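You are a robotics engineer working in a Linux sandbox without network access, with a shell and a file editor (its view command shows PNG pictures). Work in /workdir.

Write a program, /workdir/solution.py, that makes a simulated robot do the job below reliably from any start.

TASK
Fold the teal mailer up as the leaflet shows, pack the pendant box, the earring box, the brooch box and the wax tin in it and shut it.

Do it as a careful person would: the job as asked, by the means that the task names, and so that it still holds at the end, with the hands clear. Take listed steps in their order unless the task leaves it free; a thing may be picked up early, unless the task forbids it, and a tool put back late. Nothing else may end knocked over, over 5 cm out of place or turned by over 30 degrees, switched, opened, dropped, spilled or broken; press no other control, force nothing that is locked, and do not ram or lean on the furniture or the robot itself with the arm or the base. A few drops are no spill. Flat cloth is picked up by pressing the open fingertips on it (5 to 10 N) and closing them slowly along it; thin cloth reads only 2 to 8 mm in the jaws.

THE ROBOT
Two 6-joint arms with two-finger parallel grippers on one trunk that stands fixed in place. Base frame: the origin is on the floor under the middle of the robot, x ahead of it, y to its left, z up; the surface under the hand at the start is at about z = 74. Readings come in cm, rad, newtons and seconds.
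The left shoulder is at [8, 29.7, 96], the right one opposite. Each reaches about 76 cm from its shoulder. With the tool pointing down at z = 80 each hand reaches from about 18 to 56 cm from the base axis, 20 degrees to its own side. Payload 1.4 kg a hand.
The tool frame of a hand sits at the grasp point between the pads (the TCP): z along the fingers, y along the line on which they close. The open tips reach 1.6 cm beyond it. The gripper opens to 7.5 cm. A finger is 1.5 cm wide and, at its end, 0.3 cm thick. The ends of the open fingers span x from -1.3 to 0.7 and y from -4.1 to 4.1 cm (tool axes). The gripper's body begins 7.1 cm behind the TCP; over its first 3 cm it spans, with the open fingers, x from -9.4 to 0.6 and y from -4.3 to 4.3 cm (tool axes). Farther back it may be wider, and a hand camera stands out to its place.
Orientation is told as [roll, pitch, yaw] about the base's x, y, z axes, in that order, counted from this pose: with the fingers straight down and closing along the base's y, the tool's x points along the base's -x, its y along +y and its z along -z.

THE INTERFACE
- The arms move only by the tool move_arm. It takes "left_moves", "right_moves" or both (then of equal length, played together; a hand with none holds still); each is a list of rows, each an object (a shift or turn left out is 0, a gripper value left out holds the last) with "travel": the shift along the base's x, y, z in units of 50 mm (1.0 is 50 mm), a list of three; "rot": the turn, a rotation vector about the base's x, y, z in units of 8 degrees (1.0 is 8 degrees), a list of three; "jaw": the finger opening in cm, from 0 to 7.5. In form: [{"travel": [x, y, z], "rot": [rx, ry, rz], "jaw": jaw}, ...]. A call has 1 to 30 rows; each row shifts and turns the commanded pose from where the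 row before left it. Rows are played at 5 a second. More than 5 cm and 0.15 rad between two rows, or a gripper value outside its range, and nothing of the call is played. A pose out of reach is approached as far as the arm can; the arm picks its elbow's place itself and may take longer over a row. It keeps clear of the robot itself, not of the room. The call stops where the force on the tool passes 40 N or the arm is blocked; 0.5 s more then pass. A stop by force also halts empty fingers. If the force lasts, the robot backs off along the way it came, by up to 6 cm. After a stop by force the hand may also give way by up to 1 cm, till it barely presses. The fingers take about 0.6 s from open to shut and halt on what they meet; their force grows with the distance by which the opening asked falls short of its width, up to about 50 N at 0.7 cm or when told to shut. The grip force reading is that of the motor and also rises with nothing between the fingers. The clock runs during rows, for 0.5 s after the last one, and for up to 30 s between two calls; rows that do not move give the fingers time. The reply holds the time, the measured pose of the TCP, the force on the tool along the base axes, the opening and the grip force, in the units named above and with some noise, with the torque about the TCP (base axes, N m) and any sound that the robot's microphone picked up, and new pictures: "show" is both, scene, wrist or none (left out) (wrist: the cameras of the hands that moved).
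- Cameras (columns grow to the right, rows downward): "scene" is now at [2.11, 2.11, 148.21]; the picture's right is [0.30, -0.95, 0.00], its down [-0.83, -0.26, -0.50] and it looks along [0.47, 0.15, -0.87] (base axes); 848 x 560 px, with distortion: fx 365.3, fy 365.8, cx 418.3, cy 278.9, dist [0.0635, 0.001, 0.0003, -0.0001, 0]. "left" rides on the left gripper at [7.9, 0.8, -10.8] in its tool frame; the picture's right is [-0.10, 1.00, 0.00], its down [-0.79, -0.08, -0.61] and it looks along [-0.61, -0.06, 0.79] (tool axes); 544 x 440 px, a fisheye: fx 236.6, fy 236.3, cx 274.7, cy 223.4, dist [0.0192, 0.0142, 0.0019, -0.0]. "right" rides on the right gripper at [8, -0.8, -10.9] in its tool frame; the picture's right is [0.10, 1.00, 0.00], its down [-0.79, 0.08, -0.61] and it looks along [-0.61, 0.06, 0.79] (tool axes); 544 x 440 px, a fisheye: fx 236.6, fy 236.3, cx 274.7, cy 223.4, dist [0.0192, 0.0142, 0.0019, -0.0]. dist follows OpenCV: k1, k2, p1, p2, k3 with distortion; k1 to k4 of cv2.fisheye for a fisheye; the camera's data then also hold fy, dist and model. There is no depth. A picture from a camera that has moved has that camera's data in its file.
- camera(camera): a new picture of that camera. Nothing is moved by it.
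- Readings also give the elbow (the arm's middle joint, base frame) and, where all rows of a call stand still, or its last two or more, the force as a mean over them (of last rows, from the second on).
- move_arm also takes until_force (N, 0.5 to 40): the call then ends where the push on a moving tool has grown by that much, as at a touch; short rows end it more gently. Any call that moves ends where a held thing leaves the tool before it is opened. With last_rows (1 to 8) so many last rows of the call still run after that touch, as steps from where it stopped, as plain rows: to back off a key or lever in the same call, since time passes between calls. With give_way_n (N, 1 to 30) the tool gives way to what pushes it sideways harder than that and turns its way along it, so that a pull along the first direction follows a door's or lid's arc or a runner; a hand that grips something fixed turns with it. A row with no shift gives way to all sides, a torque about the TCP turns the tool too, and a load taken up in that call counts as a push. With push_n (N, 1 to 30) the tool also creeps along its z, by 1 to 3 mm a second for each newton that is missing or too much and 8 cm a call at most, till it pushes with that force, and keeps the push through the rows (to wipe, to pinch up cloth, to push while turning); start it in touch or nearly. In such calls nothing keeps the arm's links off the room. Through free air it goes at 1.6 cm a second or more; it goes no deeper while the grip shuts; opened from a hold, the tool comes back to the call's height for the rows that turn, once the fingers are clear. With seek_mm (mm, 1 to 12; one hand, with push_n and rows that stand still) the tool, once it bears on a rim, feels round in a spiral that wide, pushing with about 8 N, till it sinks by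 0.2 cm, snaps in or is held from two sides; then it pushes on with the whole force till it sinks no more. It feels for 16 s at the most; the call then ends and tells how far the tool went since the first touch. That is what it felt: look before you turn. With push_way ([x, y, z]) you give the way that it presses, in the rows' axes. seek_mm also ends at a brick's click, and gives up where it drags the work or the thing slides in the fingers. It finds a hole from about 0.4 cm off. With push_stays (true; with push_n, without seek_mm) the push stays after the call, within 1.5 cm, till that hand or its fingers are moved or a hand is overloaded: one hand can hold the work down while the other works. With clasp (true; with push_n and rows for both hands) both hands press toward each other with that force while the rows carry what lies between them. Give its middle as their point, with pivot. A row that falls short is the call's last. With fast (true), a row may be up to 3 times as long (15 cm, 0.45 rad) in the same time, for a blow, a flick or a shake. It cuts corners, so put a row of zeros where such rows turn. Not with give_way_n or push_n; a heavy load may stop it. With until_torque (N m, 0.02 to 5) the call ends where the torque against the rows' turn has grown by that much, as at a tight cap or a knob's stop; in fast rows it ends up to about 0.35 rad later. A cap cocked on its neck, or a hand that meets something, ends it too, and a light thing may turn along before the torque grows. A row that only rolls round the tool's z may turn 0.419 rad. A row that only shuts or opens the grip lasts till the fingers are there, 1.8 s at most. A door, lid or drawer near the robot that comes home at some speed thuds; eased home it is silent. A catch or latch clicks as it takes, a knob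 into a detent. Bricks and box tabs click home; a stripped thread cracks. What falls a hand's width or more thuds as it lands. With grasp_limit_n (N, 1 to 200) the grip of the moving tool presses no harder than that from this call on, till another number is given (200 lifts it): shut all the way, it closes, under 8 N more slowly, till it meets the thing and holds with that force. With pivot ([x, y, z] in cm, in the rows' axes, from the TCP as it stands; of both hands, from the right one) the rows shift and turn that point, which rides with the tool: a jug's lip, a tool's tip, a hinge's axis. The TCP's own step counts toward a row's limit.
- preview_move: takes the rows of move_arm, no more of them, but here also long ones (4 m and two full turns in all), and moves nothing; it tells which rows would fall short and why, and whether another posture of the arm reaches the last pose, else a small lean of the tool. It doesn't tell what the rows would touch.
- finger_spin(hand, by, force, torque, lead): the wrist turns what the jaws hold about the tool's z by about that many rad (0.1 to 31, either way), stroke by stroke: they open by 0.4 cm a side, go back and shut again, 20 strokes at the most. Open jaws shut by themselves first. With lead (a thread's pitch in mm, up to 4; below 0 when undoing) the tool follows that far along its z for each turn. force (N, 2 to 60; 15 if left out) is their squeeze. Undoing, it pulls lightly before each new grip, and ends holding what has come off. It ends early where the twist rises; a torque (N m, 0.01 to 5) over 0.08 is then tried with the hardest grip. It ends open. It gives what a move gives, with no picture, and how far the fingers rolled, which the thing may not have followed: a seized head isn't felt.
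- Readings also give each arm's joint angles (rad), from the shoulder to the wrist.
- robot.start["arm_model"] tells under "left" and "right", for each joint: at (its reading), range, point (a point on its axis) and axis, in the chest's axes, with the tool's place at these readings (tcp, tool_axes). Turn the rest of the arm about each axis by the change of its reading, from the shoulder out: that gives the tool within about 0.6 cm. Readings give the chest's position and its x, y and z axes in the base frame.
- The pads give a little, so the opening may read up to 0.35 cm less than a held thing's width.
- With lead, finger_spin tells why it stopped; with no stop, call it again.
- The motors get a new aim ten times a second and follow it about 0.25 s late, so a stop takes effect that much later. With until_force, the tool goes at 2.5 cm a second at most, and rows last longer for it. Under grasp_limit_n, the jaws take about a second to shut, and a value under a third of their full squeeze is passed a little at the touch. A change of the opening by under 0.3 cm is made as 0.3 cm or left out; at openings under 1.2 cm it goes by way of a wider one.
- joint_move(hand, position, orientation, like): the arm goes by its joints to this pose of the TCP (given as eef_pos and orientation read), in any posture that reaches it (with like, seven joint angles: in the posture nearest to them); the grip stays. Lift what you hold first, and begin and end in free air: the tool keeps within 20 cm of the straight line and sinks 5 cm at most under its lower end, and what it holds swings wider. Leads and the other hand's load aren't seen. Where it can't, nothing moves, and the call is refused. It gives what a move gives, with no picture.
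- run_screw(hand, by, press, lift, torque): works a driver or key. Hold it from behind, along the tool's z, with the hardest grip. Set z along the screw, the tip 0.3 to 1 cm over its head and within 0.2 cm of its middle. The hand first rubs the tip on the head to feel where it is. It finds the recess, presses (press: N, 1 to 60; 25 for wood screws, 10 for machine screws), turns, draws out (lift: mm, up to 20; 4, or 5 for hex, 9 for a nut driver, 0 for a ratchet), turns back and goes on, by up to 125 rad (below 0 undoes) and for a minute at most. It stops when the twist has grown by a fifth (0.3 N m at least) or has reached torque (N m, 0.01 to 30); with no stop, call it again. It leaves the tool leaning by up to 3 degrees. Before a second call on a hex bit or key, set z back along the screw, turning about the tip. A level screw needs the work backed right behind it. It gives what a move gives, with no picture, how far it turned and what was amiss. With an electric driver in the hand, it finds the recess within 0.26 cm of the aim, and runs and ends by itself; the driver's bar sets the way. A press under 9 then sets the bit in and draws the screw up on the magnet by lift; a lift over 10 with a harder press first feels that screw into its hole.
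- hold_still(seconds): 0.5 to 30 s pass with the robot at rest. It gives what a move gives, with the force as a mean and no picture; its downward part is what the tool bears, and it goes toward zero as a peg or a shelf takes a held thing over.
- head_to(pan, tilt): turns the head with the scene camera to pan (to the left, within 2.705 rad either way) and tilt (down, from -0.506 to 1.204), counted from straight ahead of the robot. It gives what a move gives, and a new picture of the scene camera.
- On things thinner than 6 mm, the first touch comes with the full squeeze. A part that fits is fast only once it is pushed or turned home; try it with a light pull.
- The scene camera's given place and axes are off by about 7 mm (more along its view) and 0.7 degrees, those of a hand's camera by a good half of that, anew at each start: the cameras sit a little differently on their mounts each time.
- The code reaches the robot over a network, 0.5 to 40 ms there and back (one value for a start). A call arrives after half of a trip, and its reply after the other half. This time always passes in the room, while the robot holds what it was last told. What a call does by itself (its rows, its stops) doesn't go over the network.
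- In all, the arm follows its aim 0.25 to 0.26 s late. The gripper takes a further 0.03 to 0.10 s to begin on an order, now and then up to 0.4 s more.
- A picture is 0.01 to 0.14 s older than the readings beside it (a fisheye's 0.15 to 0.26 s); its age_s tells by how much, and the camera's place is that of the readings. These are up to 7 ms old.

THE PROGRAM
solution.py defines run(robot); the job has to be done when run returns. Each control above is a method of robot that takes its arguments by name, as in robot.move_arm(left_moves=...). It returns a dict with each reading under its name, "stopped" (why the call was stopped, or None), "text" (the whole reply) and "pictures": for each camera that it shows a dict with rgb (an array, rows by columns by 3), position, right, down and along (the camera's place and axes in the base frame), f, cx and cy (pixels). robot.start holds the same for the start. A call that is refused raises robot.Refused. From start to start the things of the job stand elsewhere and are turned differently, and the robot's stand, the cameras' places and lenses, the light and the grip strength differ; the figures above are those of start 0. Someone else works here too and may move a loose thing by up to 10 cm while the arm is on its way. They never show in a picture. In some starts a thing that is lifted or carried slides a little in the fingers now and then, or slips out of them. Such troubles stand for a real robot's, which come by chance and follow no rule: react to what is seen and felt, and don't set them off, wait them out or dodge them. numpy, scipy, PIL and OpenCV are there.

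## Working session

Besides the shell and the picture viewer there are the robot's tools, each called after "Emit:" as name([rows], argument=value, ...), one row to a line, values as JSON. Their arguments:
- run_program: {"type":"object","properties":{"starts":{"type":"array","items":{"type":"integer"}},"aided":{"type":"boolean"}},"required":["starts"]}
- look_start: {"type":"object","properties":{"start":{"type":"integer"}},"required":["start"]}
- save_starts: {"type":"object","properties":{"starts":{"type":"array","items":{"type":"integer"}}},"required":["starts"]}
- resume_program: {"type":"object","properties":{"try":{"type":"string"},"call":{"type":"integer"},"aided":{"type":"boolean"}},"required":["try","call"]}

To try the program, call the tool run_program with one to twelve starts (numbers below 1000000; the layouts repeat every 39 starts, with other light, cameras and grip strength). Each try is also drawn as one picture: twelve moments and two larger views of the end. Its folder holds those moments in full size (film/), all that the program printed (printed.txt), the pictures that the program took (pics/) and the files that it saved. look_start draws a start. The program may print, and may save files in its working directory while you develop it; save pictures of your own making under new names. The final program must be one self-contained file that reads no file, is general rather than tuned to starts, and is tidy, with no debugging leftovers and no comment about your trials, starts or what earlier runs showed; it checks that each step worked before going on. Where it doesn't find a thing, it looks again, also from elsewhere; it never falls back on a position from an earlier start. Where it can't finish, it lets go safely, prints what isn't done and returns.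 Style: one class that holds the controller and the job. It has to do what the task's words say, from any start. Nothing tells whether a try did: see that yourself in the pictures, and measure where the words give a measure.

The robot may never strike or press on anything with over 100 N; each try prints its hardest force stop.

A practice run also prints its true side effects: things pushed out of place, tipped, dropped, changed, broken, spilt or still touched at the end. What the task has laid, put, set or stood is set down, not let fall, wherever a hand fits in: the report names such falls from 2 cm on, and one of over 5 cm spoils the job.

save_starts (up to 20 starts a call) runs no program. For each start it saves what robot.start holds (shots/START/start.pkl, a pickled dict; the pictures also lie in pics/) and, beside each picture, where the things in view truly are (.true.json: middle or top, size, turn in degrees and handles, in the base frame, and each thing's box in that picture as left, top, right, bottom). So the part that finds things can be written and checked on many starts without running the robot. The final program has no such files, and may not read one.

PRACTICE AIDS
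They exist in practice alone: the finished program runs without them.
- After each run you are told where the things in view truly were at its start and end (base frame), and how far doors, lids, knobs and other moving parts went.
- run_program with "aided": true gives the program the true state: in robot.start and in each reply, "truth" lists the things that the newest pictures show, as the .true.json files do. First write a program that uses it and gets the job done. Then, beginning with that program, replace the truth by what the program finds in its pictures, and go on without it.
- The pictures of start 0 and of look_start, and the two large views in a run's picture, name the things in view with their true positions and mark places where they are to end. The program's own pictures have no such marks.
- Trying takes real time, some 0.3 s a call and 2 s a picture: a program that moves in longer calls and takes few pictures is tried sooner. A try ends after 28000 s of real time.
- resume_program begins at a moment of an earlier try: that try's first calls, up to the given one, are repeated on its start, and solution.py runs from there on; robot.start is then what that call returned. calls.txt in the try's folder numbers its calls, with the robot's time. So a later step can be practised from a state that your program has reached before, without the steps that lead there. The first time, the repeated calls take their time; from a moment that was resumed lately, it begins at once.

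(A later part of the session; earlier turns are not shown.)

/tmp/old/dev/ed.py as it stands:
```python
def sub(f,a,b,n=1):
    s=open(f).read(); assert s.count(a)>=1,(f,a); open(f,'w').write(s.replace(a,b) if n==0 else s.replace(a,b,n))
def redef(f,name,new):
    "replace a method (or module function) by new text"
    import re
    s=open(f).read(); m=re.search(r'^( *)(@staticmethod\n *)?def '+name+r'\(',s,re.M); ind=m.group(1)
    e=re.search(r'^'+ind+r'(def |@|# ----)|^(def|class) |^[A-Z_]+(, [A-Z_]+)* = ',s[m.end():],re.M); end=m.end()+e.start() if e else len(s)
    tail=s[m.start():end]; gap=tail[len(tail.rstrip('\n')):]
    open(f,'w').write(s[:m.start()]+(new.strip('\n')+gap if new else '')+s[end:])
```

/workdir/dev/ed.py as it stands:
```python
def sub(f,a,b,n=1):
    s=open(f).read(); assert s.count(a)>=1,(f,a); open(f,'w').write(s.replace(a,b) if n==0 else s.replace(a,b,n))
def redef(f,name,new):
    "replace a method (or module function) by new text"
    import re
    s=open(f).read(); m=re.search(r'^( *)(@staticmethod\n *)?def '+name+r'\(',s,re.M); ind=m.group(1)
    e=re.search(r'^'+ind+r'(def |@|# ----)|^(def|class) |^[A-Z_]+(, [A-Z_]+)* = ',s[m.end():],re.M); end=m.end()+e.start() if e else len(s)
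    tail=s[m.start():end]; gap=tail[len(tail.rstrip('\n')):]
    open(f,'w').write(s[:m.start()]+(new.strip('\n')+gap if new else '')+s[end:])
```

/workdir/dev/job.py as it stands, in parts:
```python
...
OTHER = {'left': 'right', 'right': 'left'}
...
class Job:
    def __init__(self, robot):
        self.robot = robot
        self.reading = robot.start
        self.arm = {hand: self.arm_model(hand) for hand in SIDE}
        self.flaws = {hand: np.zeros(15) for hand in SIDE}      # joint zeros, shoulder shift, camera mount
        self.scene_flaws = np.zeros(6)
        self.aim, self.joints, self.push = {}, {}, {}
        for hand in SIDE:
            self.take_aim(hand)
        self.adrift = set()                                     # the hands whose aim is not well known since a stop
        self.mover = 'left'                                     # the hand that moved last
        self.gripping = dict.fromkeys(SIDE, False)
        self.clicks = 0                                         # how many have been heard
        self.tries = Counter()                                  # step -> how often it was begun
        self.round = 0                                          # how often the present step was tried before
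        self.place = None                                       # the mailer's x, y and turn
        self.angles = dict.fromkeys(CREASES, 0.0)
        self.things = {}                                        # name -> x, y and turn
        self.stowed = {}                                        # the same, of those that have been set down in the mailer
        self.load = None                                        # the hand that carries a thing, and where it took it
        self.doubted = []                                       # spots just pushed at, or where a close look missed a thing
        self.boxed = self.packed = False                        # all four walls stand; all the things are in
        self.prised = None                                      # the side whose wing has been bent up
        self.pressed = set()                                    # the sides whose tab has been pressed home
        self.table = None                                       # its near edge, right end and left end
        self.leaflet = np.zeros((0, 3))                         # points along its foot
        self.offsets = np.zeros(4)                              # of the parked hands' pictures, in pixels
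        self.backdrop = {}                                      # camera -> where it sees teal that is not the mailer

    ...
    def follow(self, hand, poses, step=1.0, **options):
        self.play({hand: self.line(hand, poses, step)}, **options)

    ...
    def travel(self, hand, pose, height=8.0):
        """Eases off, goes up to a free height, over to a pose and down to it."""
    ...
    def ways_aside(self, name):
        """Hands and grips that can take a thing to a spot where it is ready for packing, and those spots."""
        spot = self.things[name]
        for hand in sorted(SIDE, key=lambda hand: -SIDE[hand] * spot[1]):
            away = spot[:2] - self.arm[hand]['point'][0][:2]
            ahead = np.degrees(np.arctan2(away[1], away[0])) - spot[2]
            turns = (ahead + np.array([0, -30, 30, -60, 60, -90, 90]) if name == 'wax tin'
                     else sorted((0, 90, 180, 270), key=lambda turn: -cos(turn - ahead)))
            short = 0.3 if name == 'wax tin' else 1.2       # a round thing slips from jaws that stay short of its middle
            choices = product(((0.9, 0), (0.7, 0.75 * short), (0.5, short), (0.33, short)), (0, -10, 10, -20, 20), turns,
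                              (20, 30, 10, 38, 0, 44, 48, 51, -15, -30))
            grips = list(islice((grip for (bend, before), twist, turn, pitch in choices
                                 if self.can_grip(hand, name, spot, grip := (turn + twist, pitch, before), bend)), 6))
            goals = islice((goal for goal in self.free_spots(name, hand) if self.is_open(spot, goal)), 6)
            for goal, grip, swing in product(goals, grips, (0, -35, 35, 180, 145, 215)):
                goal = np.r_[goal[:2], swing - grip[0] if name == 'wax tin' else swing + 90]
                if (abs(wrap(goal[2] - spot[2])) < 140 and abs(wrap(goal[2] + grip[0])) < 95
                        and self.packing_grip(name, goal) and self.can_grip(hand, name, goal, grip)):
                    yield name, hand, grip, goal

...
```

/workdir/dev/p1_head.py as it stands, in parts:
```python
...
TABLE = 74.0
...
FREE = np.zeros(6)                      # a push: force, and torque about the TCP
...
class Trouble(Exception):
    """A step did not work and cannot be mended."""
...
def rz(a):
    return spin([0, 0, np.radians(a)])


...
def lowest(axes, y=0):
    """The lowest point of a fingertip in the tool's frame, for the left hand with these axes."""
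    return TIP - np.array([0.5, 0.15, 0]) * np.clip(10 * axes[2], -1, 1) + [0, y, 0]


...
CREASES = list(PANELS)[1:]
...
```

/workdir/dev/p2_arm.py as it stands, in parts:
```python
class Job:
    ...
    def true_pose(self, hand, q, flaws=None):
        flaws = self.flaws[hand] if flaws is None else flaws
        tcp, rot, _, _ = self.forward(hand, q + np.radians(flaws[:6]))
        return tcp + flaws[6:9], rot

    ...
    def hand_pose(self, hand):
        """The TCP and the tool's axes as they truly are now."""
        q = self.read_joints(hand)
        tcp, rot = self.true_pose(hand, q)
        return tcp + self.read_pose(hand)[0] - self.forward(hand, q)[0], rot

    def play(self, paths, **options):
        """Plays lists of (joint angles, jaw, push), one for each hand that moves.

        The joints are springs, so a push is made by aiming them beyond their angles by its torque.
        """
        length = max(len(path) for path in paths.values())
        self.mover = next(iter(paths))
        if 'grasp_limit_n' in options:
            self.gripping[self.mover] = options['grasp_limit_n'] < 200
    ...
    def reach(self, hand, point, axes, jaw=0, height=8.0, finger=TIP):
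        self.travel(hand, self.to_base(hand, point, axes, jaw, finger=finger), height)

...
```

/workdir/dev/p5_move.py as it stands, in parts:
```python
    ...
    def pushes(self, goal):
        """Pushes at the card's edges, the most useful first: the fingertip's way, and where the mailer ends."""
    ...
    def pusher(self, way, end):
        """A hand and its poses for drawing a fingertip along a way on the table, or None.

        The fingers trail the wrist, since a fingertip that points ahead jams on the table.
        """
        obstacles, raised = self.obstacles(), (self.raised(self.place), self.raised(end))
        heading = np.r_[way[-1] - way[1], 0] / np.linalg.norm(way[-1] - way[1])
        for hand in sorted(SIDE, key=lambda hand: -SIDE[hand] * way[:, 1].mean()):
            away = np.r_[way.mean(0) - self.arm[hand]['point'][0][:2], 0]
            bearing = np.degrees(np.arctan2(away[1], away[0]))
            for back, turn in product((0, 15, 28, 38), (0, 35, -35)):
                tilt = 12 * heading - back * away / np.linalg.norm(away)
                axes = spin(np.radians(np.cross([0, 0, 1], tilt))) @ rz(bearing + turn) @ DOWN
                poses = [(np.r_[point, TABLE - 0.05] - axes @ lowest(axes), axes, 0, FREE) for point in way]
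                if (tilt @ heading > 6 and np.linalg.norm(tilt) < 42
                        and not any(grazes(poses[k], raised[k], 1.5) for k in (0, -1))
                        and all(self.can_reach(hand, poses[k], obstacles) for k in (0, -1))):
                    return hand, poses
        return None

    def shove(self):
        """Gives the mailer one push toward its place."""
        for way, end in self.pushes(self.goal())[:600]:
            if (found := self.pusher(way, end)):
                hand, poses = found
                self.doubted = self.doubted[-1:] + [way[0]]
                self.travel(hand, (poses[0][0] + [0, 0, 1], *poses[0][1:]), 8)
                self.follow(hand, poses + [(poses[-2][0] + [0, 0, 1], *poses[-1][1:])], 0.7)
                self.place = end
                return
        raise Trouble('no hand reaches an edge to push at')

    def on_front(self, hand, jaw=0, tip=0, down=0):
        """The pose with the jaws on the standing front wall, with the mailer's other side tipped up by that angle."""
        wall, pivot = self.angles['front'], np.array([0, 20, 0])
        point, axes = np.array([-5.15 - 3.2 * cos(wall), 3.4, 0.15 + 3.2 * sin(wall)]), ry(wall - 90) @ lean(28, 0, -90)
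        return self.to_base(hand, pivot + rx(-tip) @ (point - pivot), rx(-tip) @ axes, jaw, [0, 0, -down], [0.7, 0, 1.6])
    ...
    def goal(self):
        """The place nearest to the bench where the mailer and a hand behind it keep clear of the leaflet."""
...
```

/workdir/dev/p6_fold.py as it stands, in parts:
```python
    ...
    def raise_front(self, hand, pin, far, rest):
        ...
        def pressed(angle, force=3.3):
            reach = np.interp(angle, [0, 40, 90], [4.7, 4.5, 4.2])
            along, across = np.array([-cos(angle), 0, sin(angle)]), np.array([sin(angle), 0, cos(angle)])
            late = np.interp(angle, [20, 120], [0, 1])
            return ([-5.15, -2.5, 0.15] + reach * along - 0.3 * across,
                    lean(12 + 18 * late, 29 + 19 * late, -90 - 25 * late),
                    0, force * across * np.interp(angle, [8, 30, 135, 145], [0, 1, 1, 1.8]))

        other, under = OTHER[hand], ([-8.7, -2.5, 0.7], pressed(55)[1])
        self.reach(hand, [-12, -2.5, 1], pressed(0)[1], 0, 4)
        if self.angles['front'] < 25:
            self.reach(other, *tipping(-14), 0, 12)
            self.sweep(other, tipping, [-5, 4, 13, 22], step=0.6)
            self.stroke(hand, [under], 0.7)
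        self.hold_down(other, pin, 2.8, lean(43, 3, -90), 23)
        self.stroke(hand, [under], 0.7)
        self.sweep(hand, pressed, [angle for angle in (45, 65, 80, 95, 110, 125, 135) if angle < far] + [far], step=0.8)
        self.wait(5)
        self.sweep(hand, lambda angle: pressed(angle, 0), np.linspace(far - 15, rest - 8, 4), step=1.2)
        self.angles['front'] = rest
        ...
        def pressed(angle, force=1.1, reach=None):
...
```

```bash
cd /workdir/dev; python - <<'EOF'
from ed import *
f='p5_move.py'
sub(f,"""                poses = [(np.r_[point, TABLE - 0.05] - axes @ lowest(axes), axes, 0, FREE) for point in way]
""","""                arm, force = axes @ lowest(axes), [0, 0, -self.bearing]
                poses = [(np.r_[point, TABLE - 0.05] - arm, axes, 0, np.r_[force, np.cross(arm, force)]) for point in way]
""")
sub(f,"""            bearing = np.degrees(np.arctan2(away[1], away[0]))
""","""            ahead = np.degrees(np.arctan2(away[1], away[0]))
""")
sub(f,"rz(bearing + turn)","rz(ahead + turn)")
redef(f,'shove','''
    def shove(self):
        """Gives the mailer one push toward its place."""
        if np.abs(self.place - self.shoved).max() < 0.7:    # the last push has passed over the card
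            self.bearing = min(self.bearing + 1.5, 6)
        for way, end in self.pushes(self.goal())[:600]:
            if (found := self.pusher(way, end)):
                hand, poses = found
                first, last = ((tcp + [0, 0, 1], axes, 0, FREE) for tcp, axes, _, _ in (poses[0], poses[-2]))
                self.doubted, self.shoved = self.doubted[-1:] + [way[0]], self.place
                self.travel(hand, first, 8)
                self.follow(hand, [*poses, last], 0.7)
                self.place = end
                return
        raise Trouble('no hand reaches an edge to push at')
''')
sub('p1_head.py',"""        self.angles = dict.fromkeys(CREASES, 0.0)
""","""        self.shoved = np.zeros(3)                               # the same before the last push
        self.bearing = 1.5                                      # how hard a pushing fingertip bears on the table
        self.angles = dict.fromkeys(CREASES, 0.0)
""")
EOF
cat mkr.sh; cat mkm.py; ./mkr.sh 123_start205/s06 "j.stop_at='roll the'"
```

```text
#!/bin/bash
# ./mkr.sh 067_start17/s26 [extra python]
cat > e2.py <<EOF
def run(robot):
    j=Dev(robot,'$1'); j.trust=0; j.traced=(); ${2:-pass}; j.run()
EOF
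./mk.sh e2.py
# python mkm.py "extra" run/sNN ... : one resume program for several moments; prints the calls
import sys,pickle,os
M={}
for s in sys.argv[2:]:
    d=pickle.load(open(f'/workdir/runs/{s}.pkl','rb')); M[s]=list(d['reading']['left_joint angles'])+list(d['reading']['right_joint angles'])+[d['reading']['t']/1000]; print(s.split('/')[0],d['n'],'k',d['k'])
open('e2.py','w').write(f'''def run(robot):
    M={M!r}
    x=np.r_[robot.start['left_joint angles'],robot.start['right_joint angles'],robot.start['t']/1000]
    name=min(M,key=lambda k:np.abs(x-M[k])[-1]*100+np.abs(x-M[k]).sum()); print(name)
    j=Dev(robot,name); j.trust=0; j.traced=(); {sys.argv[1]}; j.run()
''')
os.system('./mk.sh e2.py')Traceback (most recent call last):
  File "<stdin>", line 27, in <module>
  File "/workdir/dev/ed.py", line 2, in sub
    s=open(f).read(); assert s.count(a)>=1,(f,a); open(f,'w').write(s.replace(a,b) if n==0 else s.replace(a,b,n))
                             ^^^^^^^^^^^^^
AssertionError: ('p1_head.py', '        self.angles = dict.fromkeys(CREASES, 0.0)\n')
```

```bash
cd /workdir/dev; python - <<'EOF'
from ed import *
sub('p2_arm.py',"""        self.angles = dict.fromkeys(CREASES, 0.0)
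""","""        self.shoved = np.zeros(3)                               # the same before the last push
        self.bearing = 1.5                                      # how hard a pushing fingertip bears on the table
        self.angles = dict.fromkeys(CREASES, 0.0)
""")
EOF
python mkm.py "j.stop_at='roll the'" 123_start205/s06
```

```text
123_start205 131 k 6
```

Emit:
resume_program(try="123_start205", call=131, aided=true)

```text
start 205: the program ran to its end; ended at 940 s after 273 calls; force stops 0; side effects: none; picture: runs/124_start205/film.png
truly, at the start (base frame, cm): teal mailer middle [33.6, 9.9, 74.1], turned 158.0 degrees; pendant box middle [53.7, 29.0, 74.9], turned -126.0 degrees; teal mailer inside top [33.4, 9.5, 74.3], turned 158.0 degrees; earring box middle [46.3, -23.8, 74.9], turned 99.0 degrees; brooch box middle [48.8, -12.9, 74.9], turned 111.0 degrees; wax tin middle [44.8, 27.1, 74.8], turned 160.0 degrees; teal mailer lid middle [27.8, -4.4, 74.1], turned to -0.0 degrees (shut 90.0, open 0.0); teal mailer tuck flap middle [25.1, -11.2, 74.1], turned to -0.0 degrees (shut 90.0, open 0.0); teal mailer back wall middle [30.7, 2.7, 74.1], turned to -0.0 degrees (shut 90.0, open 0.0); teal mailer right lid wing middle [18.9, -0.9, 74.1], turned to 0.0 degrees (shut 90.0, open 0.0); teal mailer left lid wing middle [36.7, -8.1, 74.1], turned to 0.0 degrees (shut 90.0, open 0.0); teal mailer right back ear middle [20.8, 6.8, 74.1], turned to 0.0 degrees (shut 90.0, open 0.0); teal mailer left back ear middle [40.7, -1.2, 74.1], turned to 0.0 degrees (shut 90.0, open 0.0); teal mailer right outer wall middle [22.9, 14.2, 74.1], turned to -0.0 degrees (shut 90.0, open 0.0); teal mailer left outer wall middle [44.2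, 5.6, 74.1], turned to -0.0 degrees (shut 90.0, open 0.0); teal mailer right wall top middle [20.1, 15.3, 74.1], turned to -0.0 degrees (shut 90.0, open 0.0)
truly, at the end (base frame, cm): teal mailer middle [42.8, -0.7, 74.1], turned -90.0 degrees; pendant box middle [53.7, 29.0, 74.9], turned -126.0 degrees; teal mailer inside top [43.2, -0.7, 74.3], turned -90.0 degrees; earring box middle [48.8, -31.3, 74.9], turned 89.0 degrees; brooch box middle [38.9, -31.2, 74.9], turned 89.0 degrees; wax tin middle [37.8, 36.5, 74.8], turned 158.0 degrees; teal mailer left inner wall middle [42.9, 11.7, 80.9], turned to 0.9 degrees (shut 90.0, open 0.0); teal mailer right inner wall middle [42.8, -18.1, 74.3], turned to 0.5 degrees (shut 90.0, open 0.0); teal mailer left wall top middle [42.9, 12.1, 78.0], turned to 55.5 degrees (shut 90.0, open 0.0); teal mailer right wall top middle [42.8, -15.2, 74.2], turned to 0.7 degrees (shut 90.0, open 0.0); teal mailer right front ear middle [39.1, -9.6, 77.2], turned to 80.0 degrees (shut 90.0, open 0.0); teal mailer left front ear middle [39.1, 8.1, 77.2], turned to 82.4 degrees (shut 90.0, open 0.0); teal mailer left outer wall middle [42.9, 10.1, 75.9], turned to 41.2 degrees (shut 90.0, open 0.0); teal mailer right outer wall middle [42.8, -12.2, 74.2], turned to 0.9 degrees (shut 90.0, open 0.0); teal mailer left lid wing middle [51.2, 8.8, 84.0], turned to 15.8 degrees (shut 90.0, open 0.0); teal mailer right lid wing middle [51.6, -10.3, 83.9], turned to 1.1 degrees (shut 90.0, open 0.0)
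truly, parts that move: teal mailer lid turns from 90 (shut) to 0 (open) degrees: -0 at the start, -0 to 11.2 on the way, -0 at the end; teal mailer tuck flap turns from 90 (shut) to 0 (open) degrees: -0 at the start, -2.4 to 0.3 on the way, -1.1 at the end; teal mailer back wall turns from 90 (shut) to 0 (open) degrees: -0 at the start, -0 to 79.5 on the way, 69.4 at the end; teal mailer right lid wing turns from 90 (shut) to 0 (open) degrees: 0 at the start, 0 to 1.5 on the way, 1.1 at the end; teal mailer left lid wing turns from 90 (shut) to 0 (open) degrees: 0 at the start, 0 to 36.9 on the way, 15.8 at the end; teal mailer right back ear turns from 90 (shut) to 0 (open) degrees: 0 at the start, -1.2 to 135.3 on the way, 78.4 at the end; teal mailer left back ear turns from 90 (shut) to 0 (open) degrees: 0 at the start, -5.4 to 134.3 on the way, 79.4 at the end; teal mailer right outer wall turns from 90 (shut) to 0 (open) degrees: -0 at the start, -0 to 2.2 on the way, 0.9 at the end
123_start205/s06
Not done: roll the left wall in, and all that follows it (stop here).
```

```bash
cd /workdir/dev; cut -c1-150 ../runs/124_start205/log.txt | grep -v wrist | sed 's/ | BAD.*| fit/ fit/'; grep -E "travel|shove" ../runs/124_start205/trace.txt | grep -B1 shove| cut -c1-120 | head -40
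```

```text
7 push the mailer into place #2
   [139] t231 P[ 25.4   7.5 -28.1] err [ 0.1 -0.1 -0.2] |  fit 0.000 cpu 7
8 push the mailer into place #3
   [146] t253 P[28.7  7.7 -9.3] err [ 0.1 -0.1 -0. ] |  fit 0.000 cpu 7
9 push the mailer into place #4
   [153] t272 P[28.6  3.2 -2. ] err [ 0.2 -0.  -0. ] |  fit 0.000 cpu 6
10 push the mailer into place #5
   [160] t290 P[29.  -0.3  3.3] err [ 0.3 -0.1 -0.1] |  fit 0.000 cpu 7
11 prise up a wing
   [174] t317 P[29.1 -0.2  3.4] err [ 0.3 -0.  -0.1] | Lwing=14? fit 0.000 cpu 4
12 lift the lid
   [188] t357 P[29.  -0.2  4.5] err [ 0.3 -0.1 -0. ] | back=41? Lwing=16 fit 0.000 cpu 7
13 push the mailer into place #6
   [195] t378 P[30.2  0.1 -2.4] err [ 0.2 -0.  -0. ] |  fit 0.000 cpu 7
14 push the mailer into place #7
   [202] t397 P[32.1 -0.1  9. ] err [ 0.3 -0.  -0.1] |  fit 0.000 cpu 4
15 push the mailer into place #8
   [209] t414 P[32.4  0.1  7.3] err [ 0.3 -0.  -0.1] | back=38? fit 0.000 cpu 7
16 push the mailer into place #9
   [216] t433 P[32.7  0.2  5.5] err [ 0.3 -0.1 -0.1] |  fit 0.000 cpu 7
17 push the mailer into place #10
   [223] t453 P[32.9  0.3  4.9] err [ 0.2 -0.  -0.2] | tuck=6? fit 0.000 cpu 7
18 push the mailer into place #11
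   [230] t471 P[34.1  0.5 -2. ] err [ 0.3  0.  -0.2] | tuck=0? fit 0.000 cpu 4
19 raise the back wall
   [245] t513 P[33.1  0.3 -5.5] err [ 0.3 -0.  -0.1] | back=78? fit 0.000 cpu 7
20 push the mailer into place #12
   [252] t537 P[40.8  0.3  4.5] err [ 0.3  0.1 -0. ] | back=72? Rwing=3? fit 0.000 cpu 7
21 lift the front wall
   [270] t586 P[41.1  0.3  4.8] err [ 0.3  0.1 -0.1] | front=9 back=66? fit 0.000 cpu 7
22 lift the front wall #1
   [288] t636 P[41.2  0.2  5.2] err [ 0.3  0.1 -0.1] | front=51 fit 0.000 cpu 4
23 raise the front wall
   [303] t677 P[41.2  0.2  5.2] err [ 0.4  0.1 -0.1] | front=78? fit 0.000 cpu 5
24 draw the mailer into place
   [312] t696 P[41.8 -0.1  0.7] err [ 0.3  0.1 -0.3] |  fit 0.000 cpu 4
25 fold the left back ear in
   [326] t736 P[41.8 -0.1  0.7] err [ 0.3  0.2 -0.1] | LbackE=78? fit 0.000 cpu 4
26 fold the left front ear in
   [340] t775 P[41.8 -0.1  0.7] err [ 0.3  0.1 -0.1] | front=75? LfrontE=82 fit 0.000 cpu 4
27 fold the right back ear in
   [354] t815 P[41.8 -0.1  0.7] err [ 0.3  0.1 -0.1] | RbackE=78? fit 0.000 cpu 4
28 fold the right front ear in
   [368] t854 P[41.8 -0.1  0.8] err [ 0.3  0.1 -0. ] | RfrontE=80 fit 0.000 cpu 4
29 lift the left wall
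   [384] t892 P[41.7 -0.3  0.9] err [ 0.4  0.1 -0.1] | back=69? Louter=48 fit 0.000 cpu 
30 crease the left wall
   [404] t940 P[41.8 -0.3  0.7] err [ 0.5  0.1 -0.1] | Louter=41 Ltop=56 fit 0.000 cpu 4
 132 travel l -2.2,21.6,1.4 e-0.0,-0.0,0.3 g0.0/43 F0,0,1 
 134 shove l -7.7,7.8,1.2 e-0.1,-0.1,0.1 g0.0/42 F-1,0,0  26.8 7.3 -29.0
 140 travel r 11.4,11.7,1.2 e0.0,-0.1,0.1 g0.0/45 F-1,0,1 
 141 shove r 17.0,6.1,1.1 e-0.2,0.0,0.0 g0.0/45 F4,2,-0  30.0 7.5 -10.0
 147 travel l -2.0,21.4,1.1 e-0.0,-0.1,0.1 g0.0/43 F-1,-1,2 
 148 shove l -2.4,13.8,1.2 e-0.1,0.0,0.1 g0.0/42 F-2,0,1  29.9 3.0 -3.0
 154 travel l -2.6,21.6,1.3 e-0.1,-0.0,0.2 g0.0/43 F1,0,1 
 155 shove l -2.9,17.6,1.2 e-0.2,-0.1,0.1 g0.0/43 F-0,0,-1  30.2 -0.5 2.0
--
 189 travel l -6.4,15.2,1.2 e-0.2,-0.0,0.2 g0.0/43 F-2,0,2 
 190 shove l 0.8,15.8,1.2 e-0.2,-0.1,0.2 g0.0/43 F1,-0,-1  31.4 -0.2 -3.0
 196 travel r -6.3,16.3,1.2 e-0.0,0.0,0.2 g0.0/45 F1,-1,1 
 197 shove r -2.0,16.8,1.1 e-0.1,-0.0,0.1 g0.0/45 F1,0,-2  33.3 -0.4 8.0
 203 travel l -6.4,15.1,1.4 e-0.1,-0.1,0.4 g0.0/44 F1,0,0 
 204 shove l -2.4,15.5,1.2 e-0.2,-0.1,0.3 g0.0/44 F2,-1,-0  33.6 -0.2 6.0
 210 travel l -6.5,15.1,1.4 e-0.2,-0.1,0.4 g0.0/44 F0,-0,1 
 211 shove l -2.4,15.6,1.3 e-0.2,-0.0,0.3 g0.0/44 F0,-1,-1  33.9 0.0 5.0
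 217 travel l -10.7,12.5,1.4 e-0.1,-0.0,0.4 g0.0/43 F-1,1,1 
 218 shove l -7.8,12.4,1.3 e-0.1,-0.0,0.3 g0.0/43 F0,-0,-2 
 224 travel l -6.8,15.4,1.3 e-0.2,0.0,0.3 g0.0/43 F-1,-0,1 
 225 shove l -4.3,15.7,1.3 e-0.2,0.1,0.3 g0.0/44 F2,-1,-2  35.2 0.2 -3.0
--
 246 travel r -11.9,2.0,1.3 e-0.0,-0.2,0.3 g0.0/45 F-0,1,2 
 247 shove r -2.9,3.3,1.2 e-0.1,-0.2,0.2 g0.0/45 F-2,-4,0  42.0 -0.1 4.0
```

```bash
cd /workdir/dev; grep -E " bear " ../runs/124_start205/trace.txt | cut -c1-110; grep -A14 "^21 lift" ../runs/124_start205/trace.txt | cut -c1-150; grep -A14 "^22 lift" ../runs/124_start205/trace.txt | cut -c1-150; for r in ../runs/108_start*; do echo $r $(grep -A12 -E "^[0-9]+ (raise|lift) the front wall$" $r/trace.txt | grep -E " bear " | head -2 | tail -1 | cut -d' ' -f4-6) $(grep -A12 -E "^[0-9]+ lift the lid$" $r/trace.txt | grep -E " bear " | head -2 | tail -1| cut -d' ' -f4-6) $(grep -A6 -E "^[0-9]+ prise up a wing$" $r/trace.txt | grep -E " bear " | head -2 | tail -1| cut -d' ' -f4-6); done
```

```text
 162 bear l 16.3,9.5,0.2 e-0.4,0.2,-0.0 g6.7/0 F-1,-5,11 
 163 bear l 15.7,9.8,-0.3 e-1.0,0.5,-0.5 g6.7/0 F-0,-5,19 
 176 bear r -0.5,6.1,0.4 e-0.5,0.5,-0.3 g0.0/46 F-1,0,5 
 177 bear r -0.8,6.4,0.1 e-0.8,0.8,-0.6 g0.0/45 F1,-1,22 
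 232 bear l -2.1,11.5,0.2 e-0.5,0.6,-0.4 g0.0/44 F-1,-0,5 
 233 bear l -2.4,11.6,-0.1 e-0.9,0.6,-0.6 g0.0/44 F2,-0,15 
 258 bear r -0.6,2.4,0.7 e-0.1,-0.0,-0.0 g0.0/45 F1,2,7 
 259 bear r -1.1,3.0,-0.2 e-0.5,0.5,-0.8 g0.0/46 F1,2,18 
 276 bear r -0.7,2.7,0.5 e-0.2,0.3,-0.2 g0.0/46 F1,0,4 
 277 bear r -1.3,3.1,-0.2 e-0.8,0.7,-0.9 g0.0/45 F1,0,22 
 291 bear r 0.9,2.8,0.3 e-0.7,0.4,-0.4 g0.0/45 F1,0,7 
 292 bear r 0.4,3.2,-0.2 e-1.1,0.8,-0.9 g0.0/45 F-2,-1,22 
 314 bear r -0.8,3.4,0.3 e-0.7,0.6,-0.3 g0.0/45 F-0,0,7 
 315 bear r -1.1,3.6,0.1 e-1.0,0.7,-0.6 g0.0/45 F1,-0,18 
 328 bear r -0.9,3.3,0.3 e-0.8,0.5,-0.3 g0.0/45 F-2,1,4 
 329 bear r -1.4,3.6,-0.1 e-1.3,0.7,-0.8 g0.0/45 F-0,-1,21 
 342 bear l -1.2,3.6,0.3 e-1.0,0.7,-0.3 g0.0/41 F-1,-1,4 
 343 bear l -1.8,3.8,-0.1 e-1.6,1.0,-0.8 g0.0/40 F2,-1,18 
 356 bear l -1.2,3.5,0.4 e-1.1,0.7,-0.3 g0.0/40 F2,-1,4 
 357 bear l -1.7,3.9,-0.1 e-1.5,1.0,-0.8 g0.0/41 F1,0,18 
 386 bear r -0.9,3.3,0.3 e-0.8,0.5,-0.3 g0.0/45 F0,1,5 
 387 bear r -1.3,3.6,-0.0 e-1.2,0.8,-0.7 g0.0/45 F-0,-0,19 
21 lift the front wall
 253 travel l -12.3,-2.6,1.4 e-0.3,-0.1,0.4 g0.0/43 F0,0,-0 
 254 travel r 5.7,4.4,14.8 e-0.2,-0.1,0.2 g0.0/45 F-1,-1,-1 
 255 raise_ r 14.2,4.4,11.5 e-0.0,-0.1,0.3 g0.0/46 F-6,-2,-1  42.4 -0.1 4.0
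 256 raise_ l -8.9,-2.5,1.1 e-0.2,-0.0,0.4 g0.0/44 F-2,2,2 
 257 travel r -0.5,2.4,1.8 e0.0,-0.0,0.3 g0.0/45 F1,-0,1 
 258 bear r -0.6,2.4,0.7 e-0.1,-0.0,-0.0 g0.0/45 F1,2,7 
 259 bear r -1.1,3.0,-0.2 e-0.5,0.5,-0.8 g0.0/46 F1,2,18 
 260 raise_ l -9.5,-2.5,0.7 e-0.8,-0.0,-0.0 g0.0/43 F-0,-0,-2 o -1.0,2.9,-0.1 F1,0,17 
 261 raise_ l -3.9,-2.3,4.8 e0.2,0.2,0.6 g0.0/43 F-0,0,0 o -1.0,2.9,-0.1 F1,1,17 
 263 raise_ l -8.7,-2.4,3.6 e-0.1,0.1,0.5 g0.0/44 F0,-1,-0 o -1.1,2.9,-0.1 F1,1,17 
 264 raise_ l -10.7,6.5,6.3 e-0.1,0.0,0.3 g0.0/44 F1,-2,-1 o -1.1,2.9,-0.1 F1,0,17 
   [270] t586 P[41.1  0.3  4.8] err [ 0.3  0.1 -0.1] | front=9 back=66? | BAD earr [0.7 0.2 0.4], broo [ 0.7  0.1 -0. ] | fit 0.000 cpu 7
22 lift the front wall #1
 271 travel l -12.2,-2.6,1.3 e-0.2,-0.1,0.3 g0.0/43 F-1,2,2 
22 lift the front wall #1
 271 travel l -12.2,-2.6,1.3 e-0.2,-0.1,0.3 g0.0/43 F-1,2,2 
 272 travel r 7.3,4.6,14.7 e0.0,0.1,0.3 g0.0/45 F-2,-0,-0 
 273 raise_ r 15.3,4.5,10.5 e0.0,0.0,0.2 g0.0/45 F-4,-2,-1  42.7 -0.1 4.0
 274 raise_ l -9.0,-2.6,1.1 e-0.3,-0.1,0.4 g0.0/43 F0,-1,0 
 275 travel r -0.7,2.6,1.8 e-0.2,0.2,0.3 g0.0/46 F-1,0,2  42.3 -0.1 4.0
 276 bear r -0.7,2.7,0.5 e-0.2,0.3,-0.2 g0.0/46 F1,0,4 
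 277 bear r -1.3,3.1,-0.2 e-0.8,0.7,-0.9 g0.0/45 F1,0,22 
 278 raise_ l -9.2,-2.6,0.9 e-0.5,-0.1,0.2 g0.0/43 F-1,1,-0 o -1.3,3.1,-0.2 F2,0,20 
 279 raise_ l -4.3,-2.3,4.5 e-0.1,0.2,0.2 g0.0/43 F-4,2,2 o -1.3,3.1,-0.2 F0,-0,21 
 281 raise_ l -8.7,-2.5,3.4 e-0.2,0.0,0.4 g0.0/43 F-0,2,0 o -1.3,3.1,-0.2 F0,-2,21 
 282 raise_ l -10.8,6.5,6.3 e-0.2,0.0,0.3 g0.0/44 F0,-2,-2 o -1.3,3.1,-0.2 F1,-2,22 
   [288] t636 P[41.2  0.2  5.2] err [ 0.3  0.1 -0.1] | front=51 | BAD earr [0.7 0.2 0.4], broo [0.7 0.1 0.1] | fit 0.000 cpu 4
23 raise the front wall
 289 travel l -12.2,-2.5,1.4 e-0.2,0.0,0.4 g0.0/43 F-1,-0,2 
../runs/108_start118 r 1.5,2.8,0.1 e-0.1,0.4,-0.6 r -0.3,6.2,0.2 e-0.3,0.7,-0.5 l 16.3,9.4,-0.1 e-0.4,0.1,-0.3
../runs/108_start122 r 1.3,2.6,0.1 e-0.2,0.1,-0.6 r -0.3,5.9,0.2 e-0.3,0.3,-0.5 l 15.8,9.6,-0.6 e-0.9,0.4,-0.9
../runs/108_start126 r 1.2,2.7,0.2 e-0.3,0.2,-0.4 r -0.4,5.9,0.4 e-0.4,0.3,-0.3 l 16.0,9.7,-0.5 e-0.7,0.5,-0.7
../runs/108_start129 r 1.2,2.6,0.2 e-0.4,0.2,-0.5 r -0.6,6.0,-0.0 e-0.6,0.4,-0.7 l 16.1,9.6,-0.2 e-0.6,0.4,-0.4
../runs/108_start134 r 1.4,2.9,-0.2 e-0.2,0.5,-0.9 l -0.3,5.9,0.5 e-0.3,0.3,-0.2 r 16.3,9.8,-0.1 e-0.4,0.5,-0.3
../runs/108_start137 r 1.6,2.6,0.2 e0.0,0.2,-0.5 r -0.2,5.8,0.3 e-0.2,0.2,-0.3 l 15.5,9.7,-0.8 e-1.2,0.5,-1.0
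../runs/108_start140 r 1.5,2.7,0.2 e-0.0,0.3,-0.5 r -0.3,5.9,0.2 e-0.3,0.3,-0.4 l 16.0,9.8,-0.4 e-0.8,0.5,-0.6
../runs/108_start143 r 1.1,3.0,-0.1 e-0.5,0.6,-0.8 l -0.3,5.8,0.3 e-0.3,0.2,-0.3 r 16.0,9.6,-0.3 e-0.7,0.3,-0.5
../runs/108_start145 r 1.1,2.9,-0.1 e-0.4,0.5,-0.8 r -0.6,6.3,0.2 e-0.6,0.7,-0.5 l 16.4,9.4,0.1 e-0.3,0.2,-0.1
../runs/108_start149 r 1.4,2.8,0.2 e-0.1,0.4,-0.5 r -0.6,6.1,0.2 e-0.6,0.6,-0.4 l 16.3,9.7,0.1 e-0.5,0.4,-0.1
../runs/108_start150 r 1.3,2.6,0.3 e-0.3,0.1,-0.4 r -0.4,5.9,0.3 e-0.4,0.3,-0.4 l 16.1,9.8,-0.4 e-0.6,0.6,-0.6
../runs/108_start155 r 1.3,2.8,-0.0 e-0.2,0.4,-0.7 l -0.5,6.0,0.2 e-0.5,0.5,-0.5 r 16.2,9.6,-0.1 e-0.5,0.3,-0.3
```

```bash
cd /workdir/dev; python - <<'EOF'
from ed import *
f='p5_move.py'
sub(f,"""                arm, force = axes @ lowest(axes), [0, 0, -self.bearing]
                poses = [(np.r_[point, TABLE - 0.05] - arm, axes, 0, np.r_[force, np.cross(arm, force)]) for point in way]
""","""                poses = [(np.r_[point, TABLE] - axes @ lowest(axes), axes, 0, FREE) for point in way]
""")
redef(f,'shove','''
    def shove(self):
        """Gives the mailer one push toward its place."""
        if np.abs(self.place - self.shoved).max() < 0.8:    # the last push has passed over the card
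            self.dip = min(self.dip + 0.15, 0.75)
        for way, end in self.pushes(self.goal())[:600]:
            if (found := self.pusher(way, end)):
                hand, poses = found
                first, last = ((tcp + [0, 0, 1], *rest) for tcp, *rest in (poses[0], poses[-2]))
                self.doubted, self.shoved = self.doubted[-1:] + [way[0]], self.place
                self.travel(hand, first, 8)
                self.follow(hand, [(tcp - [0, 0, self.dip + self.lag(hand)], *rest) for tcp, *rest in poses] + [last], 0.7)
                self.place = end
                return
        raise Trouble('no hand reaches an edge to push at')
''')
f='p2_arm.py'
sub(f,"""        self.bearing = 1.5                                      # how hard a pushing fingertip bears on the table
""","""        self.dip = 0.15                                         # how far a pushing fingertip is aimed into the table
""")
sub(f,"""    def play(self, paths""","""    def lag(self, hand):
        \"\"\"How far the joints' friction keeps a lowered hand above its aim.\"\"\"
        return np.clip(self.hand_pose(hand)[0][2] - self.true_pose(hand, self.joints[hand])[0][2], 0, 0.5)

    def play(self, paths""")
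f='p6_fold.py'
sub(f,"""        other, under = OTHER[hand], ([-8.7, -2.5, 0.7], pressed(55)[1])
        self.reach(hand, [-12, -2.5, 1], pressed(0)[1], 0, 4)
""","""        self.reach(hand, [-12, -2.5, 1], pressed(0)[1], 0, 4)
        other, under = OTHER[hand], ([-8.7, -2.5, 0.82 - self.lag(hand)], pressed(55)[1])
""")
EOF
grep -h -A1 -E "^[0-9]+ (raise|lift) the front wall" ../runs/108_start*/trace.txt | grep travel | cut -d' ' -f6 | cut -d, -f3 | sort | uniq -c
python mkm.py "j.stop_at='ear in'" 123_start205/s06
```

```text
      1 -0.0
      1 -0.1
      2 -0.2
      4 0.0
      5 0.1
      2 0.2
123_start205 131 k 6
```

Emit:
resume_program(try="123_start205", call=131, aided=true)

```text
start 205: the program ran to its end; ended at 1434 s after 435 calls; force stops 0; side effects: none; picture: runs/125_start205/film.png
truly, at the start (base frame, cm): teal mailer middle [33.6, 9.9, 74.1], turned 158.0 degrees; pendant box middle [53.7, 29.0, 74.9], turned -126.0 degrees; teal mailer inside top [33.4, 9.5, 74.3], turned 158.0 degrees; earring box middle [46.3, -23.8, 74.9], turned 99.0 degrees; brooch box middle [48.8, -12.9, 74.9], turned 111.0 degrees; wax tin middle [44.8, 27.1, 74.8], turned 160.0 degrees; teal mailer lid middle [27.8, -4.4, 74.1], turned to -0.0 degrees (shut 90.0, open 0.0); teal mailer tuck flap middle [25.1, -11.2, 74.1], turned to -0.0 degrees (shut 90.0, open 0.0); teal mailer back wall middle [30.7, 2.7, 74.1], turned to -0.0 degrees (shut 90.0, open 0.0); teal mailer right lid wing middle [18.9, -0.9, 74.1], turned to 0.0 degrees (shut 90.0, open 0.0); teal mailer left lid wing middle [36.7, -8.1, 74.1], turned to 0.0 degrees (shut 90.0, open 0.0); teal mailer right back ear middle [20.8, 6.8, 74.1], turned to 0.0 degrees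 (shut 90.0, open 0.0); teal mailer left back ear middle [40.7, -1.2, 74.1], turned to 0.0 degrees (shut 90.0, open 0.0); teal mailer right outer wall middle [22.9, 14.2, 74.1], turned to -0.0 degrees (shut 90.0, open 0.0); teal mailer left outer wall middle [44.2, 5.6, 74.1], turned to -0.0 degrees (shut 90.0, open 0.0); teal mailer right wall top middle [20.1, 15.3, 74.1], turned to -0.0 degrees (shut 90.0, open 0.0)
truly, at the end (base frame, cm): teal mailer middle [35.1, 0.1, 74.2], turned -93.0 degrees; pendant box middle [53.7, 29.0, 74.9], turned -126.0 degrees; teal mailer inside top [35.5, 0.1, 74.3], turned -93.0 degrees; earring box middle [48.8, -31.3, 74.9], turned 89.0 degrees; brooch box middle [38.9, -31.2, 74.9], turned 89.0 degrees; wax tin middle [37.8, 36.5, 74.8], turned 158.0 degrees; teal mailer left inner wall middle [36.1, 17.5, 74.2], turned to 0.0 degrees (shut 90.0, open 0.0); teal mailer left wall top middle [36.0, 14.6, 74.2], turned to 0.1 degrees (shut 90.0, open 0.0); teal mailer right inner wall middle [34.1, -17.3, 74.2], turned to 0.1 degrees (shut 90.0, open 0.0); teal mailer left front ear middle [28.1, 11.2, 74.2], turned to 0.8 degrees (shut 90.0, open 0.0); teal mailer left outer wall middle [35.8, 11.6, 74.2], turned to -0.0 degrees (shut 90.0, open 0.0); teal mailer right wall top middle [34.3, -14.4, 74.2], turned to -0.1 degrees (shut 90.0, open 0.0); teal mailer left back ear middle [42.9, 10.4, 75.7], turned to 0.1 degrees (shut 90.0, open 0.0); teal mailer right outer wall middle [34.5, -11.4, 74.2], turned to 0.0 degrees (shut 90.0, open 0.0); teal mailer right front ear middle [26.9, -10.2, 74.2], turned to 0.0 degrees (shut 90.0, open 0.0); teal mailer left lid wing middle [49.1, 8.9, 80.4], turned to 0.2 degrees (shut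 90.0, open 0.0)
truly, parts that move: teal mailer lid turns from 90 (shut) to 0 (open) degrees: -0 at the start, -0 to 6.1 on the way, 0.3 at the end; teal mailer tuck flap turns from 90 (shut) to 0 (open) degrees: -0 at the start, -1.4 to 0.3 on the way, -1.3 at the end; teal mailer back wall turns from 90 (shut) to 0 (open) degrees: -0 at the start, -0.1 to 79.2 on the way, 37.1 at the end; teal mailer right lid wing turns from 90 (shut) to 0 (open) degrees: 0 at the start, 0 to 37 on the way, 16.7 at the end; teal mailer left lid wing turns from 90 (shut) to 0 (open) degrees: 0 at the start, 0 to 0.2 on the way, 0.2 at the end; teal mailer right back ear turns from 90 (shut) to 0 (open) degrees: 0 at the start, 0 to 0.3 on the way, 0.3 at the end; teal mailer left back ear turns from 90 (shut) to 0 (open) degrees: 0 at the start, 0 to 0.1 on the way, 0.1 at the end; teal mailer right outer wall turns from 90 (shut) to 0 (open) degrees: -0 at the start, -0 to 0.1 on the way, 0 at the end
123_start205/s06
Not done: push the mailer into place, and all that follows it (60 tries have failed).
```

```bash
cd /workdir/dev; cut -c1-150 ../runs/125_start205/log.txt | grep -v wrist | sed 's/ | BAD.*| fit/ fit/' | head -50; grep -E "travel|shove" ../runs/125_start205/trace.txt | grep -B1 shove| cut -c1-120 | sed -n 1,50p
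```

```text
7 push the mailer into place #2
   [139] t232 P[ 25.5   6.9 -30.8] err [ 0.1 -0.2 -0. ] |  fit 0.000 cpu 7
8 push the mailer into place #3
   [146] t254 P[29.1  7.3 -9.3] err [ 0.2 -0.  -0. ] |  fit 0.000 cpu 7
9 push the mailer into place #4
   [153] t274 P[29.5  0.4 -1.2] err [ 0.2 -0.1 -0.1] |  fit 0.000 cpu 7
10 prise up a wing
   [167] t301 P[29.6  0.3 -1.4] err [ 0.2 -0.1 -0.1] | Rwing=12? fit 0.000 cpu 4
11 lift the lid
   [181] t341 P[29.6  0.3 -1. ] err [ 0.3 -0.1 -0.2] | back=41? Rwing=17 fit 0.000 cpu 7
12 push the mailer into place #5
   [188] t361 P[31.5  0.3 10.2] err [ 0.2 -0.  -0.1] |  fit 0.000 cpu 4
13 push the mailer into place #6
   [195] t378 P[33.9  0.4 -2.5] err [ 0.3 -0.  -0.1] | back=38? fit 0.000 cpu 4
14 push the mailer into place #7
   [202] t394 P[33.9  0.4 -2.5] err [ 0.3 -0.  -0.2] |  fit 0.000 cpu 8
15 push the mailer into place #8
   [209] t414 P[33.9  0.4 -2.4] err [ 0.3 -0.  -0.1] |  fit 0.000 cpu 7
16 push the mailer into place #9
   [216] t434 P[33.9  0.4 -2.4] err [ 0.3 -0.  -0.1] |  fit 0.000 cpu 7
17 push the mailer into place #10
   [223] t453 P[33.9  0.4 -2.4] err [ 0.3 -0.  -0.1] |  fit 0.000 cpu 7
18 push the mailer into place #11
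   [230] t473 P[33.9  0.4 -2.4] err [ 0.3 -0.  -0.1] |  fit 0.000 cpu 7
19 push the mailer into place #12
   [237] t493 P[33.9  0.4 -2.4] err [ 0.3 -0.  -0.1] |  fit 0.000 cpu 7
20 push the mailer into place #13
   [244] t512 P[33.9  0.4 -2.4] err [ 0.3 -0.  -0.1] |  fit 0.000 cpu 7
21 push the mailer into place #14
   [251] t532 P[33.9  0.4 -2.4] err [ 0.3 -0.  -0.1] |  fit 0.000 cpu 7
22 push the mailer into place #15
   [258] t552 P[33.9  0.4 -2.4] err [ 0.3 -0.  -0.1] |  fit 0.000 cpu 8
23 push the mailer into place #16
   [265] t572 P[33.9  0.4 -2.4] err [ 0.3 -0.  -0.1] |  fit 0.000 cpu 8
24 push the mailer into place #17
   [272] t592 P[33.9  0.4 -2.4] err [ 0.3 -0.  -0.1] |  fit 0.000 cpu 7
25 push the mailer into place #18
   [279] t612 P[33.9  0.4 -2.4] err [ 0.3 -0.  -0.1] |  fit 0.000 cpu 7
26 push the mailer into place #19
   [286] t632 P[33.9  0.4 -2.4] err [ 0.3 -0.  -0.1] |  fit 0.000 cpu 8
27 push the mailer into place #20
   [293] t652 P[33.9  0.4 -2.4] err [ 0.3 -0.  -0.1] |  fit 0.000 cpu 7
28 push the mailer into place #21
   [300] t672 P[33.9  0.4 -2.4] err [ 0.3 -0.  -0.1] |  fit 0.000 cpu 8
29 push the mailer into place #22
   [307] t693 P[33.9  0.4 -2.5] err [ 0.3 -0.  -0.2] |  fit 0.000 cpu 8
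30 push the mailer into place #23
   [314] t713 P[33.9  0.4 -2.4] err [ 0.3 -0.  -0.1] |  fit 0.000 cpu 7
31 push the mailer into place #24
   [321] t733 P[33.9  0.4 -2.5] err [ 0.3 -0.  -0.2] |  fit 0.000 cpu 8
 132 travel l -2.2,21.6,1.4 e-0.1,-0.1,0.3 g0.0/43 F-2,-0,1 
 134 shove l -7.7,7.7,1.3 e-0.1,-0.1,0.2 g0.0/43 F-1,-1,-1  26.8 6.8 -32.0
 140 travel r 11.6,11.8,1.3 e-0.0,-0.1,0.2 g0.0/46 F0,-0,1 
 141 shove r 18.3,5.1,1.1 e-0.1,0.1,0.0 g0.0/46 F2,2,-1  30.4 7.0 -10.0
 147 travel l -1.9,21.4,1.2 e0.0,-0.1,0.1 g0.0/43 F-1,-0,1 
 148 shove l -2.5,13.8,1.3 e-0.2,0.0,0.2 g0.0/43 F-1,-1,-1  30.8 0.2 -2.0
--
 182 travel r -6.3,16.3,1.2 e-0.0,-0.1,0.1 g0.0/43 F-2,-2,1 
 183 shove r -1.9,16.9,1.0 e-0.1,0.0,0.0 g0.0/43 F1,1,-0  32.7 0.0 9.0
 189 travel l -6.4,15.1,1.3 e-0.1,-0.1,0.2 g0.0/43 F-0,0,1 
 190 shove l -0.8,15.6,1.2 e-0.2,-0.1,0.2 g0.0/42 F2,-1,-2  35.1 0.1 -3.0
 196 travel r -12.0,5.2,1.3 e-0.2,0.0,0.2 g0.0/43 F-1,0,1 
 197 shove r -11.1,5.0,1.0 e-0.2,-0.1,-0.1 g0.0/44 F0,1,-2 
 203 travel r -12.0,6.7,1.3 e-0.2,0.0,0.2 g0.0/44 F0,-1,1 
 204 shove r -11.1,6.7,1.2 e-0.1,0.0,0.1 g0.0/44 F2,0,-1 
 210 travel r -12.0,3.5,1.2 e-0.2,-0.0,0.1 g0.0/43 F0,0,1 
 211 shove r -11.2,3.5,1.1 e-0.2,-0.0,0.0 g0.0/44 F2,2,-1 
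 217 travel r -12.1,5.0,1.4 e-0.2,-0.1,0.3 g0.0/43 F1,0,1 
 218 shove r -11.2,5.0,1.1 e-0.3,-0.1,-0.0 g0.0/44 F0,-1,-2 
 224 travel r -12.0,6.6,1.4 e-0.2,-0.1,0.3 g0.0/44 F-1,-1,2 
 225 shove r -11.2,6.7,1.2 e-0.2,-0.0,0.1 g0.0/43 F0,0,-2 
 231 travel r -12.1,3.4,1.4 e-0.3,-0.2,0.3 g0.0/43 F-1,-1,1 
 232 shove r -11.4,3.5,1.2 e-0.4,-0.0,0.1 g0.0/43 F1,1,-1 
 238 travel r -12.1,5.1,1.4 e-0.2,0.0,0.3 g0.0/43 F-1,-0,1 
 239 shove r -11.3,5.1,1.2 e-0.4,-0.0,0.1 g0.0/43 F1,1,-1 
 245 travel r -12.2,6.6,1.3 e-0.3,-0.1,0.2 g0.0/43 F0,0,1 
 246 shove r -11.4,6.6,1.2 e-0.4,-0.1,0.2 g0.0/43 F-1,1,-1 
 252 travel r -12.2,3.5,1.5 e-0.3,-0.0,0.4 g0.0/44 F1,-1,1 
 253 shove r -11.4,3.5,1.3 e-0.4,-0.0,0.2 g0.0/43 F0,-0,-1 
 259 travel r -12.2,4.9,1.5 e-0.3,-0.2,0.4 g0.0/43 F0,1,0 
 260 shove r -11.5,5.0,1.4 e-0.5,-0.1,0.3 g0.0/44 F1,1,-1 
 266 travel r -12.2,6.6,1.6 e-0.3,-0.1,0.5 g0.0/43 F-1,-0,1 
 267 shove r -11.5,6.6,1.4 e-0.5,-0.0,0.3 g0.0/43 F1,1,-2 
 273 travel r -12.4,3.4,1.5 e-0.5,-0.1,0.5 g0.0/43 F0,0,0 
 274 shove r -11.5,3.4,1.4 e-0.5,-0.1,0.3 g0.0/43 F0,0,-1 
 280 travel r -12.3,5.0,1.5 e-0.4,-0.1,0.4 g0.0/43 F0,1,1 
 281 shove r -11.4,4.9,1.4 e-0.4,-0.2,0.3 g0.0/43 F-0,-2,-1 
 287 travel r -12.3,6.7,1.8 e-0.4,-0.0,0.7 g0.0/44 F1,-1,1 
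 288 shove r -11.5,6.5,1.5 e-0.6,-0.2,0.4 g0.0/44 F2,1,-1 
 294 travel r -12.4,3.4,1.6 e-0.5,-0.1,0.5 g0.0/43 F-1,-0,2 
 295 shove r -11.5,3.4,1.6 e-0.5,-0.1,0.5 g0.0/43 F0,0,-0 
 301 travel r -12.3,5.1,1.5 e-0.4,-0.0,0.4 g0.0/44 F0,-0,2 
 302 shove r -11.5,5.1,1.5 e-0.5,-0.0,0.5 g0.0/43 F0,0,-1 
 308 travel r -12.5,6.7,1.6 e-0.6,0.0,0.5 g0.0/43 F0,1,1 
 309 shove r -11.6,6.6,1.6 e-0.7,-0.1,0.5 g0.0/43 F-1,-0,-0 
 315 travel r -12.4,3.4,1.8 e-0.5,-0.1,0.7 g0.0/44 F-0,-0,0 
 316 shove r -11.7,3.4,1.6 e-0.7,-0.1,0.5 g0.0/43 F0,-1,-1 
 322 travel r -12.6,5.1,1.8 e-0.7,-0.0,0.8 g0.0/43 F-0,-0,2 
 323 shove r -11.6,5.0,1.8 e-0.7,-0.1,0.7 g0.0/43 F2,1,-2 
 329 travel r -12.5,6.6,1.8 e-0.7,-0.1,0.7 g0.0/44 F0,0,1 
```

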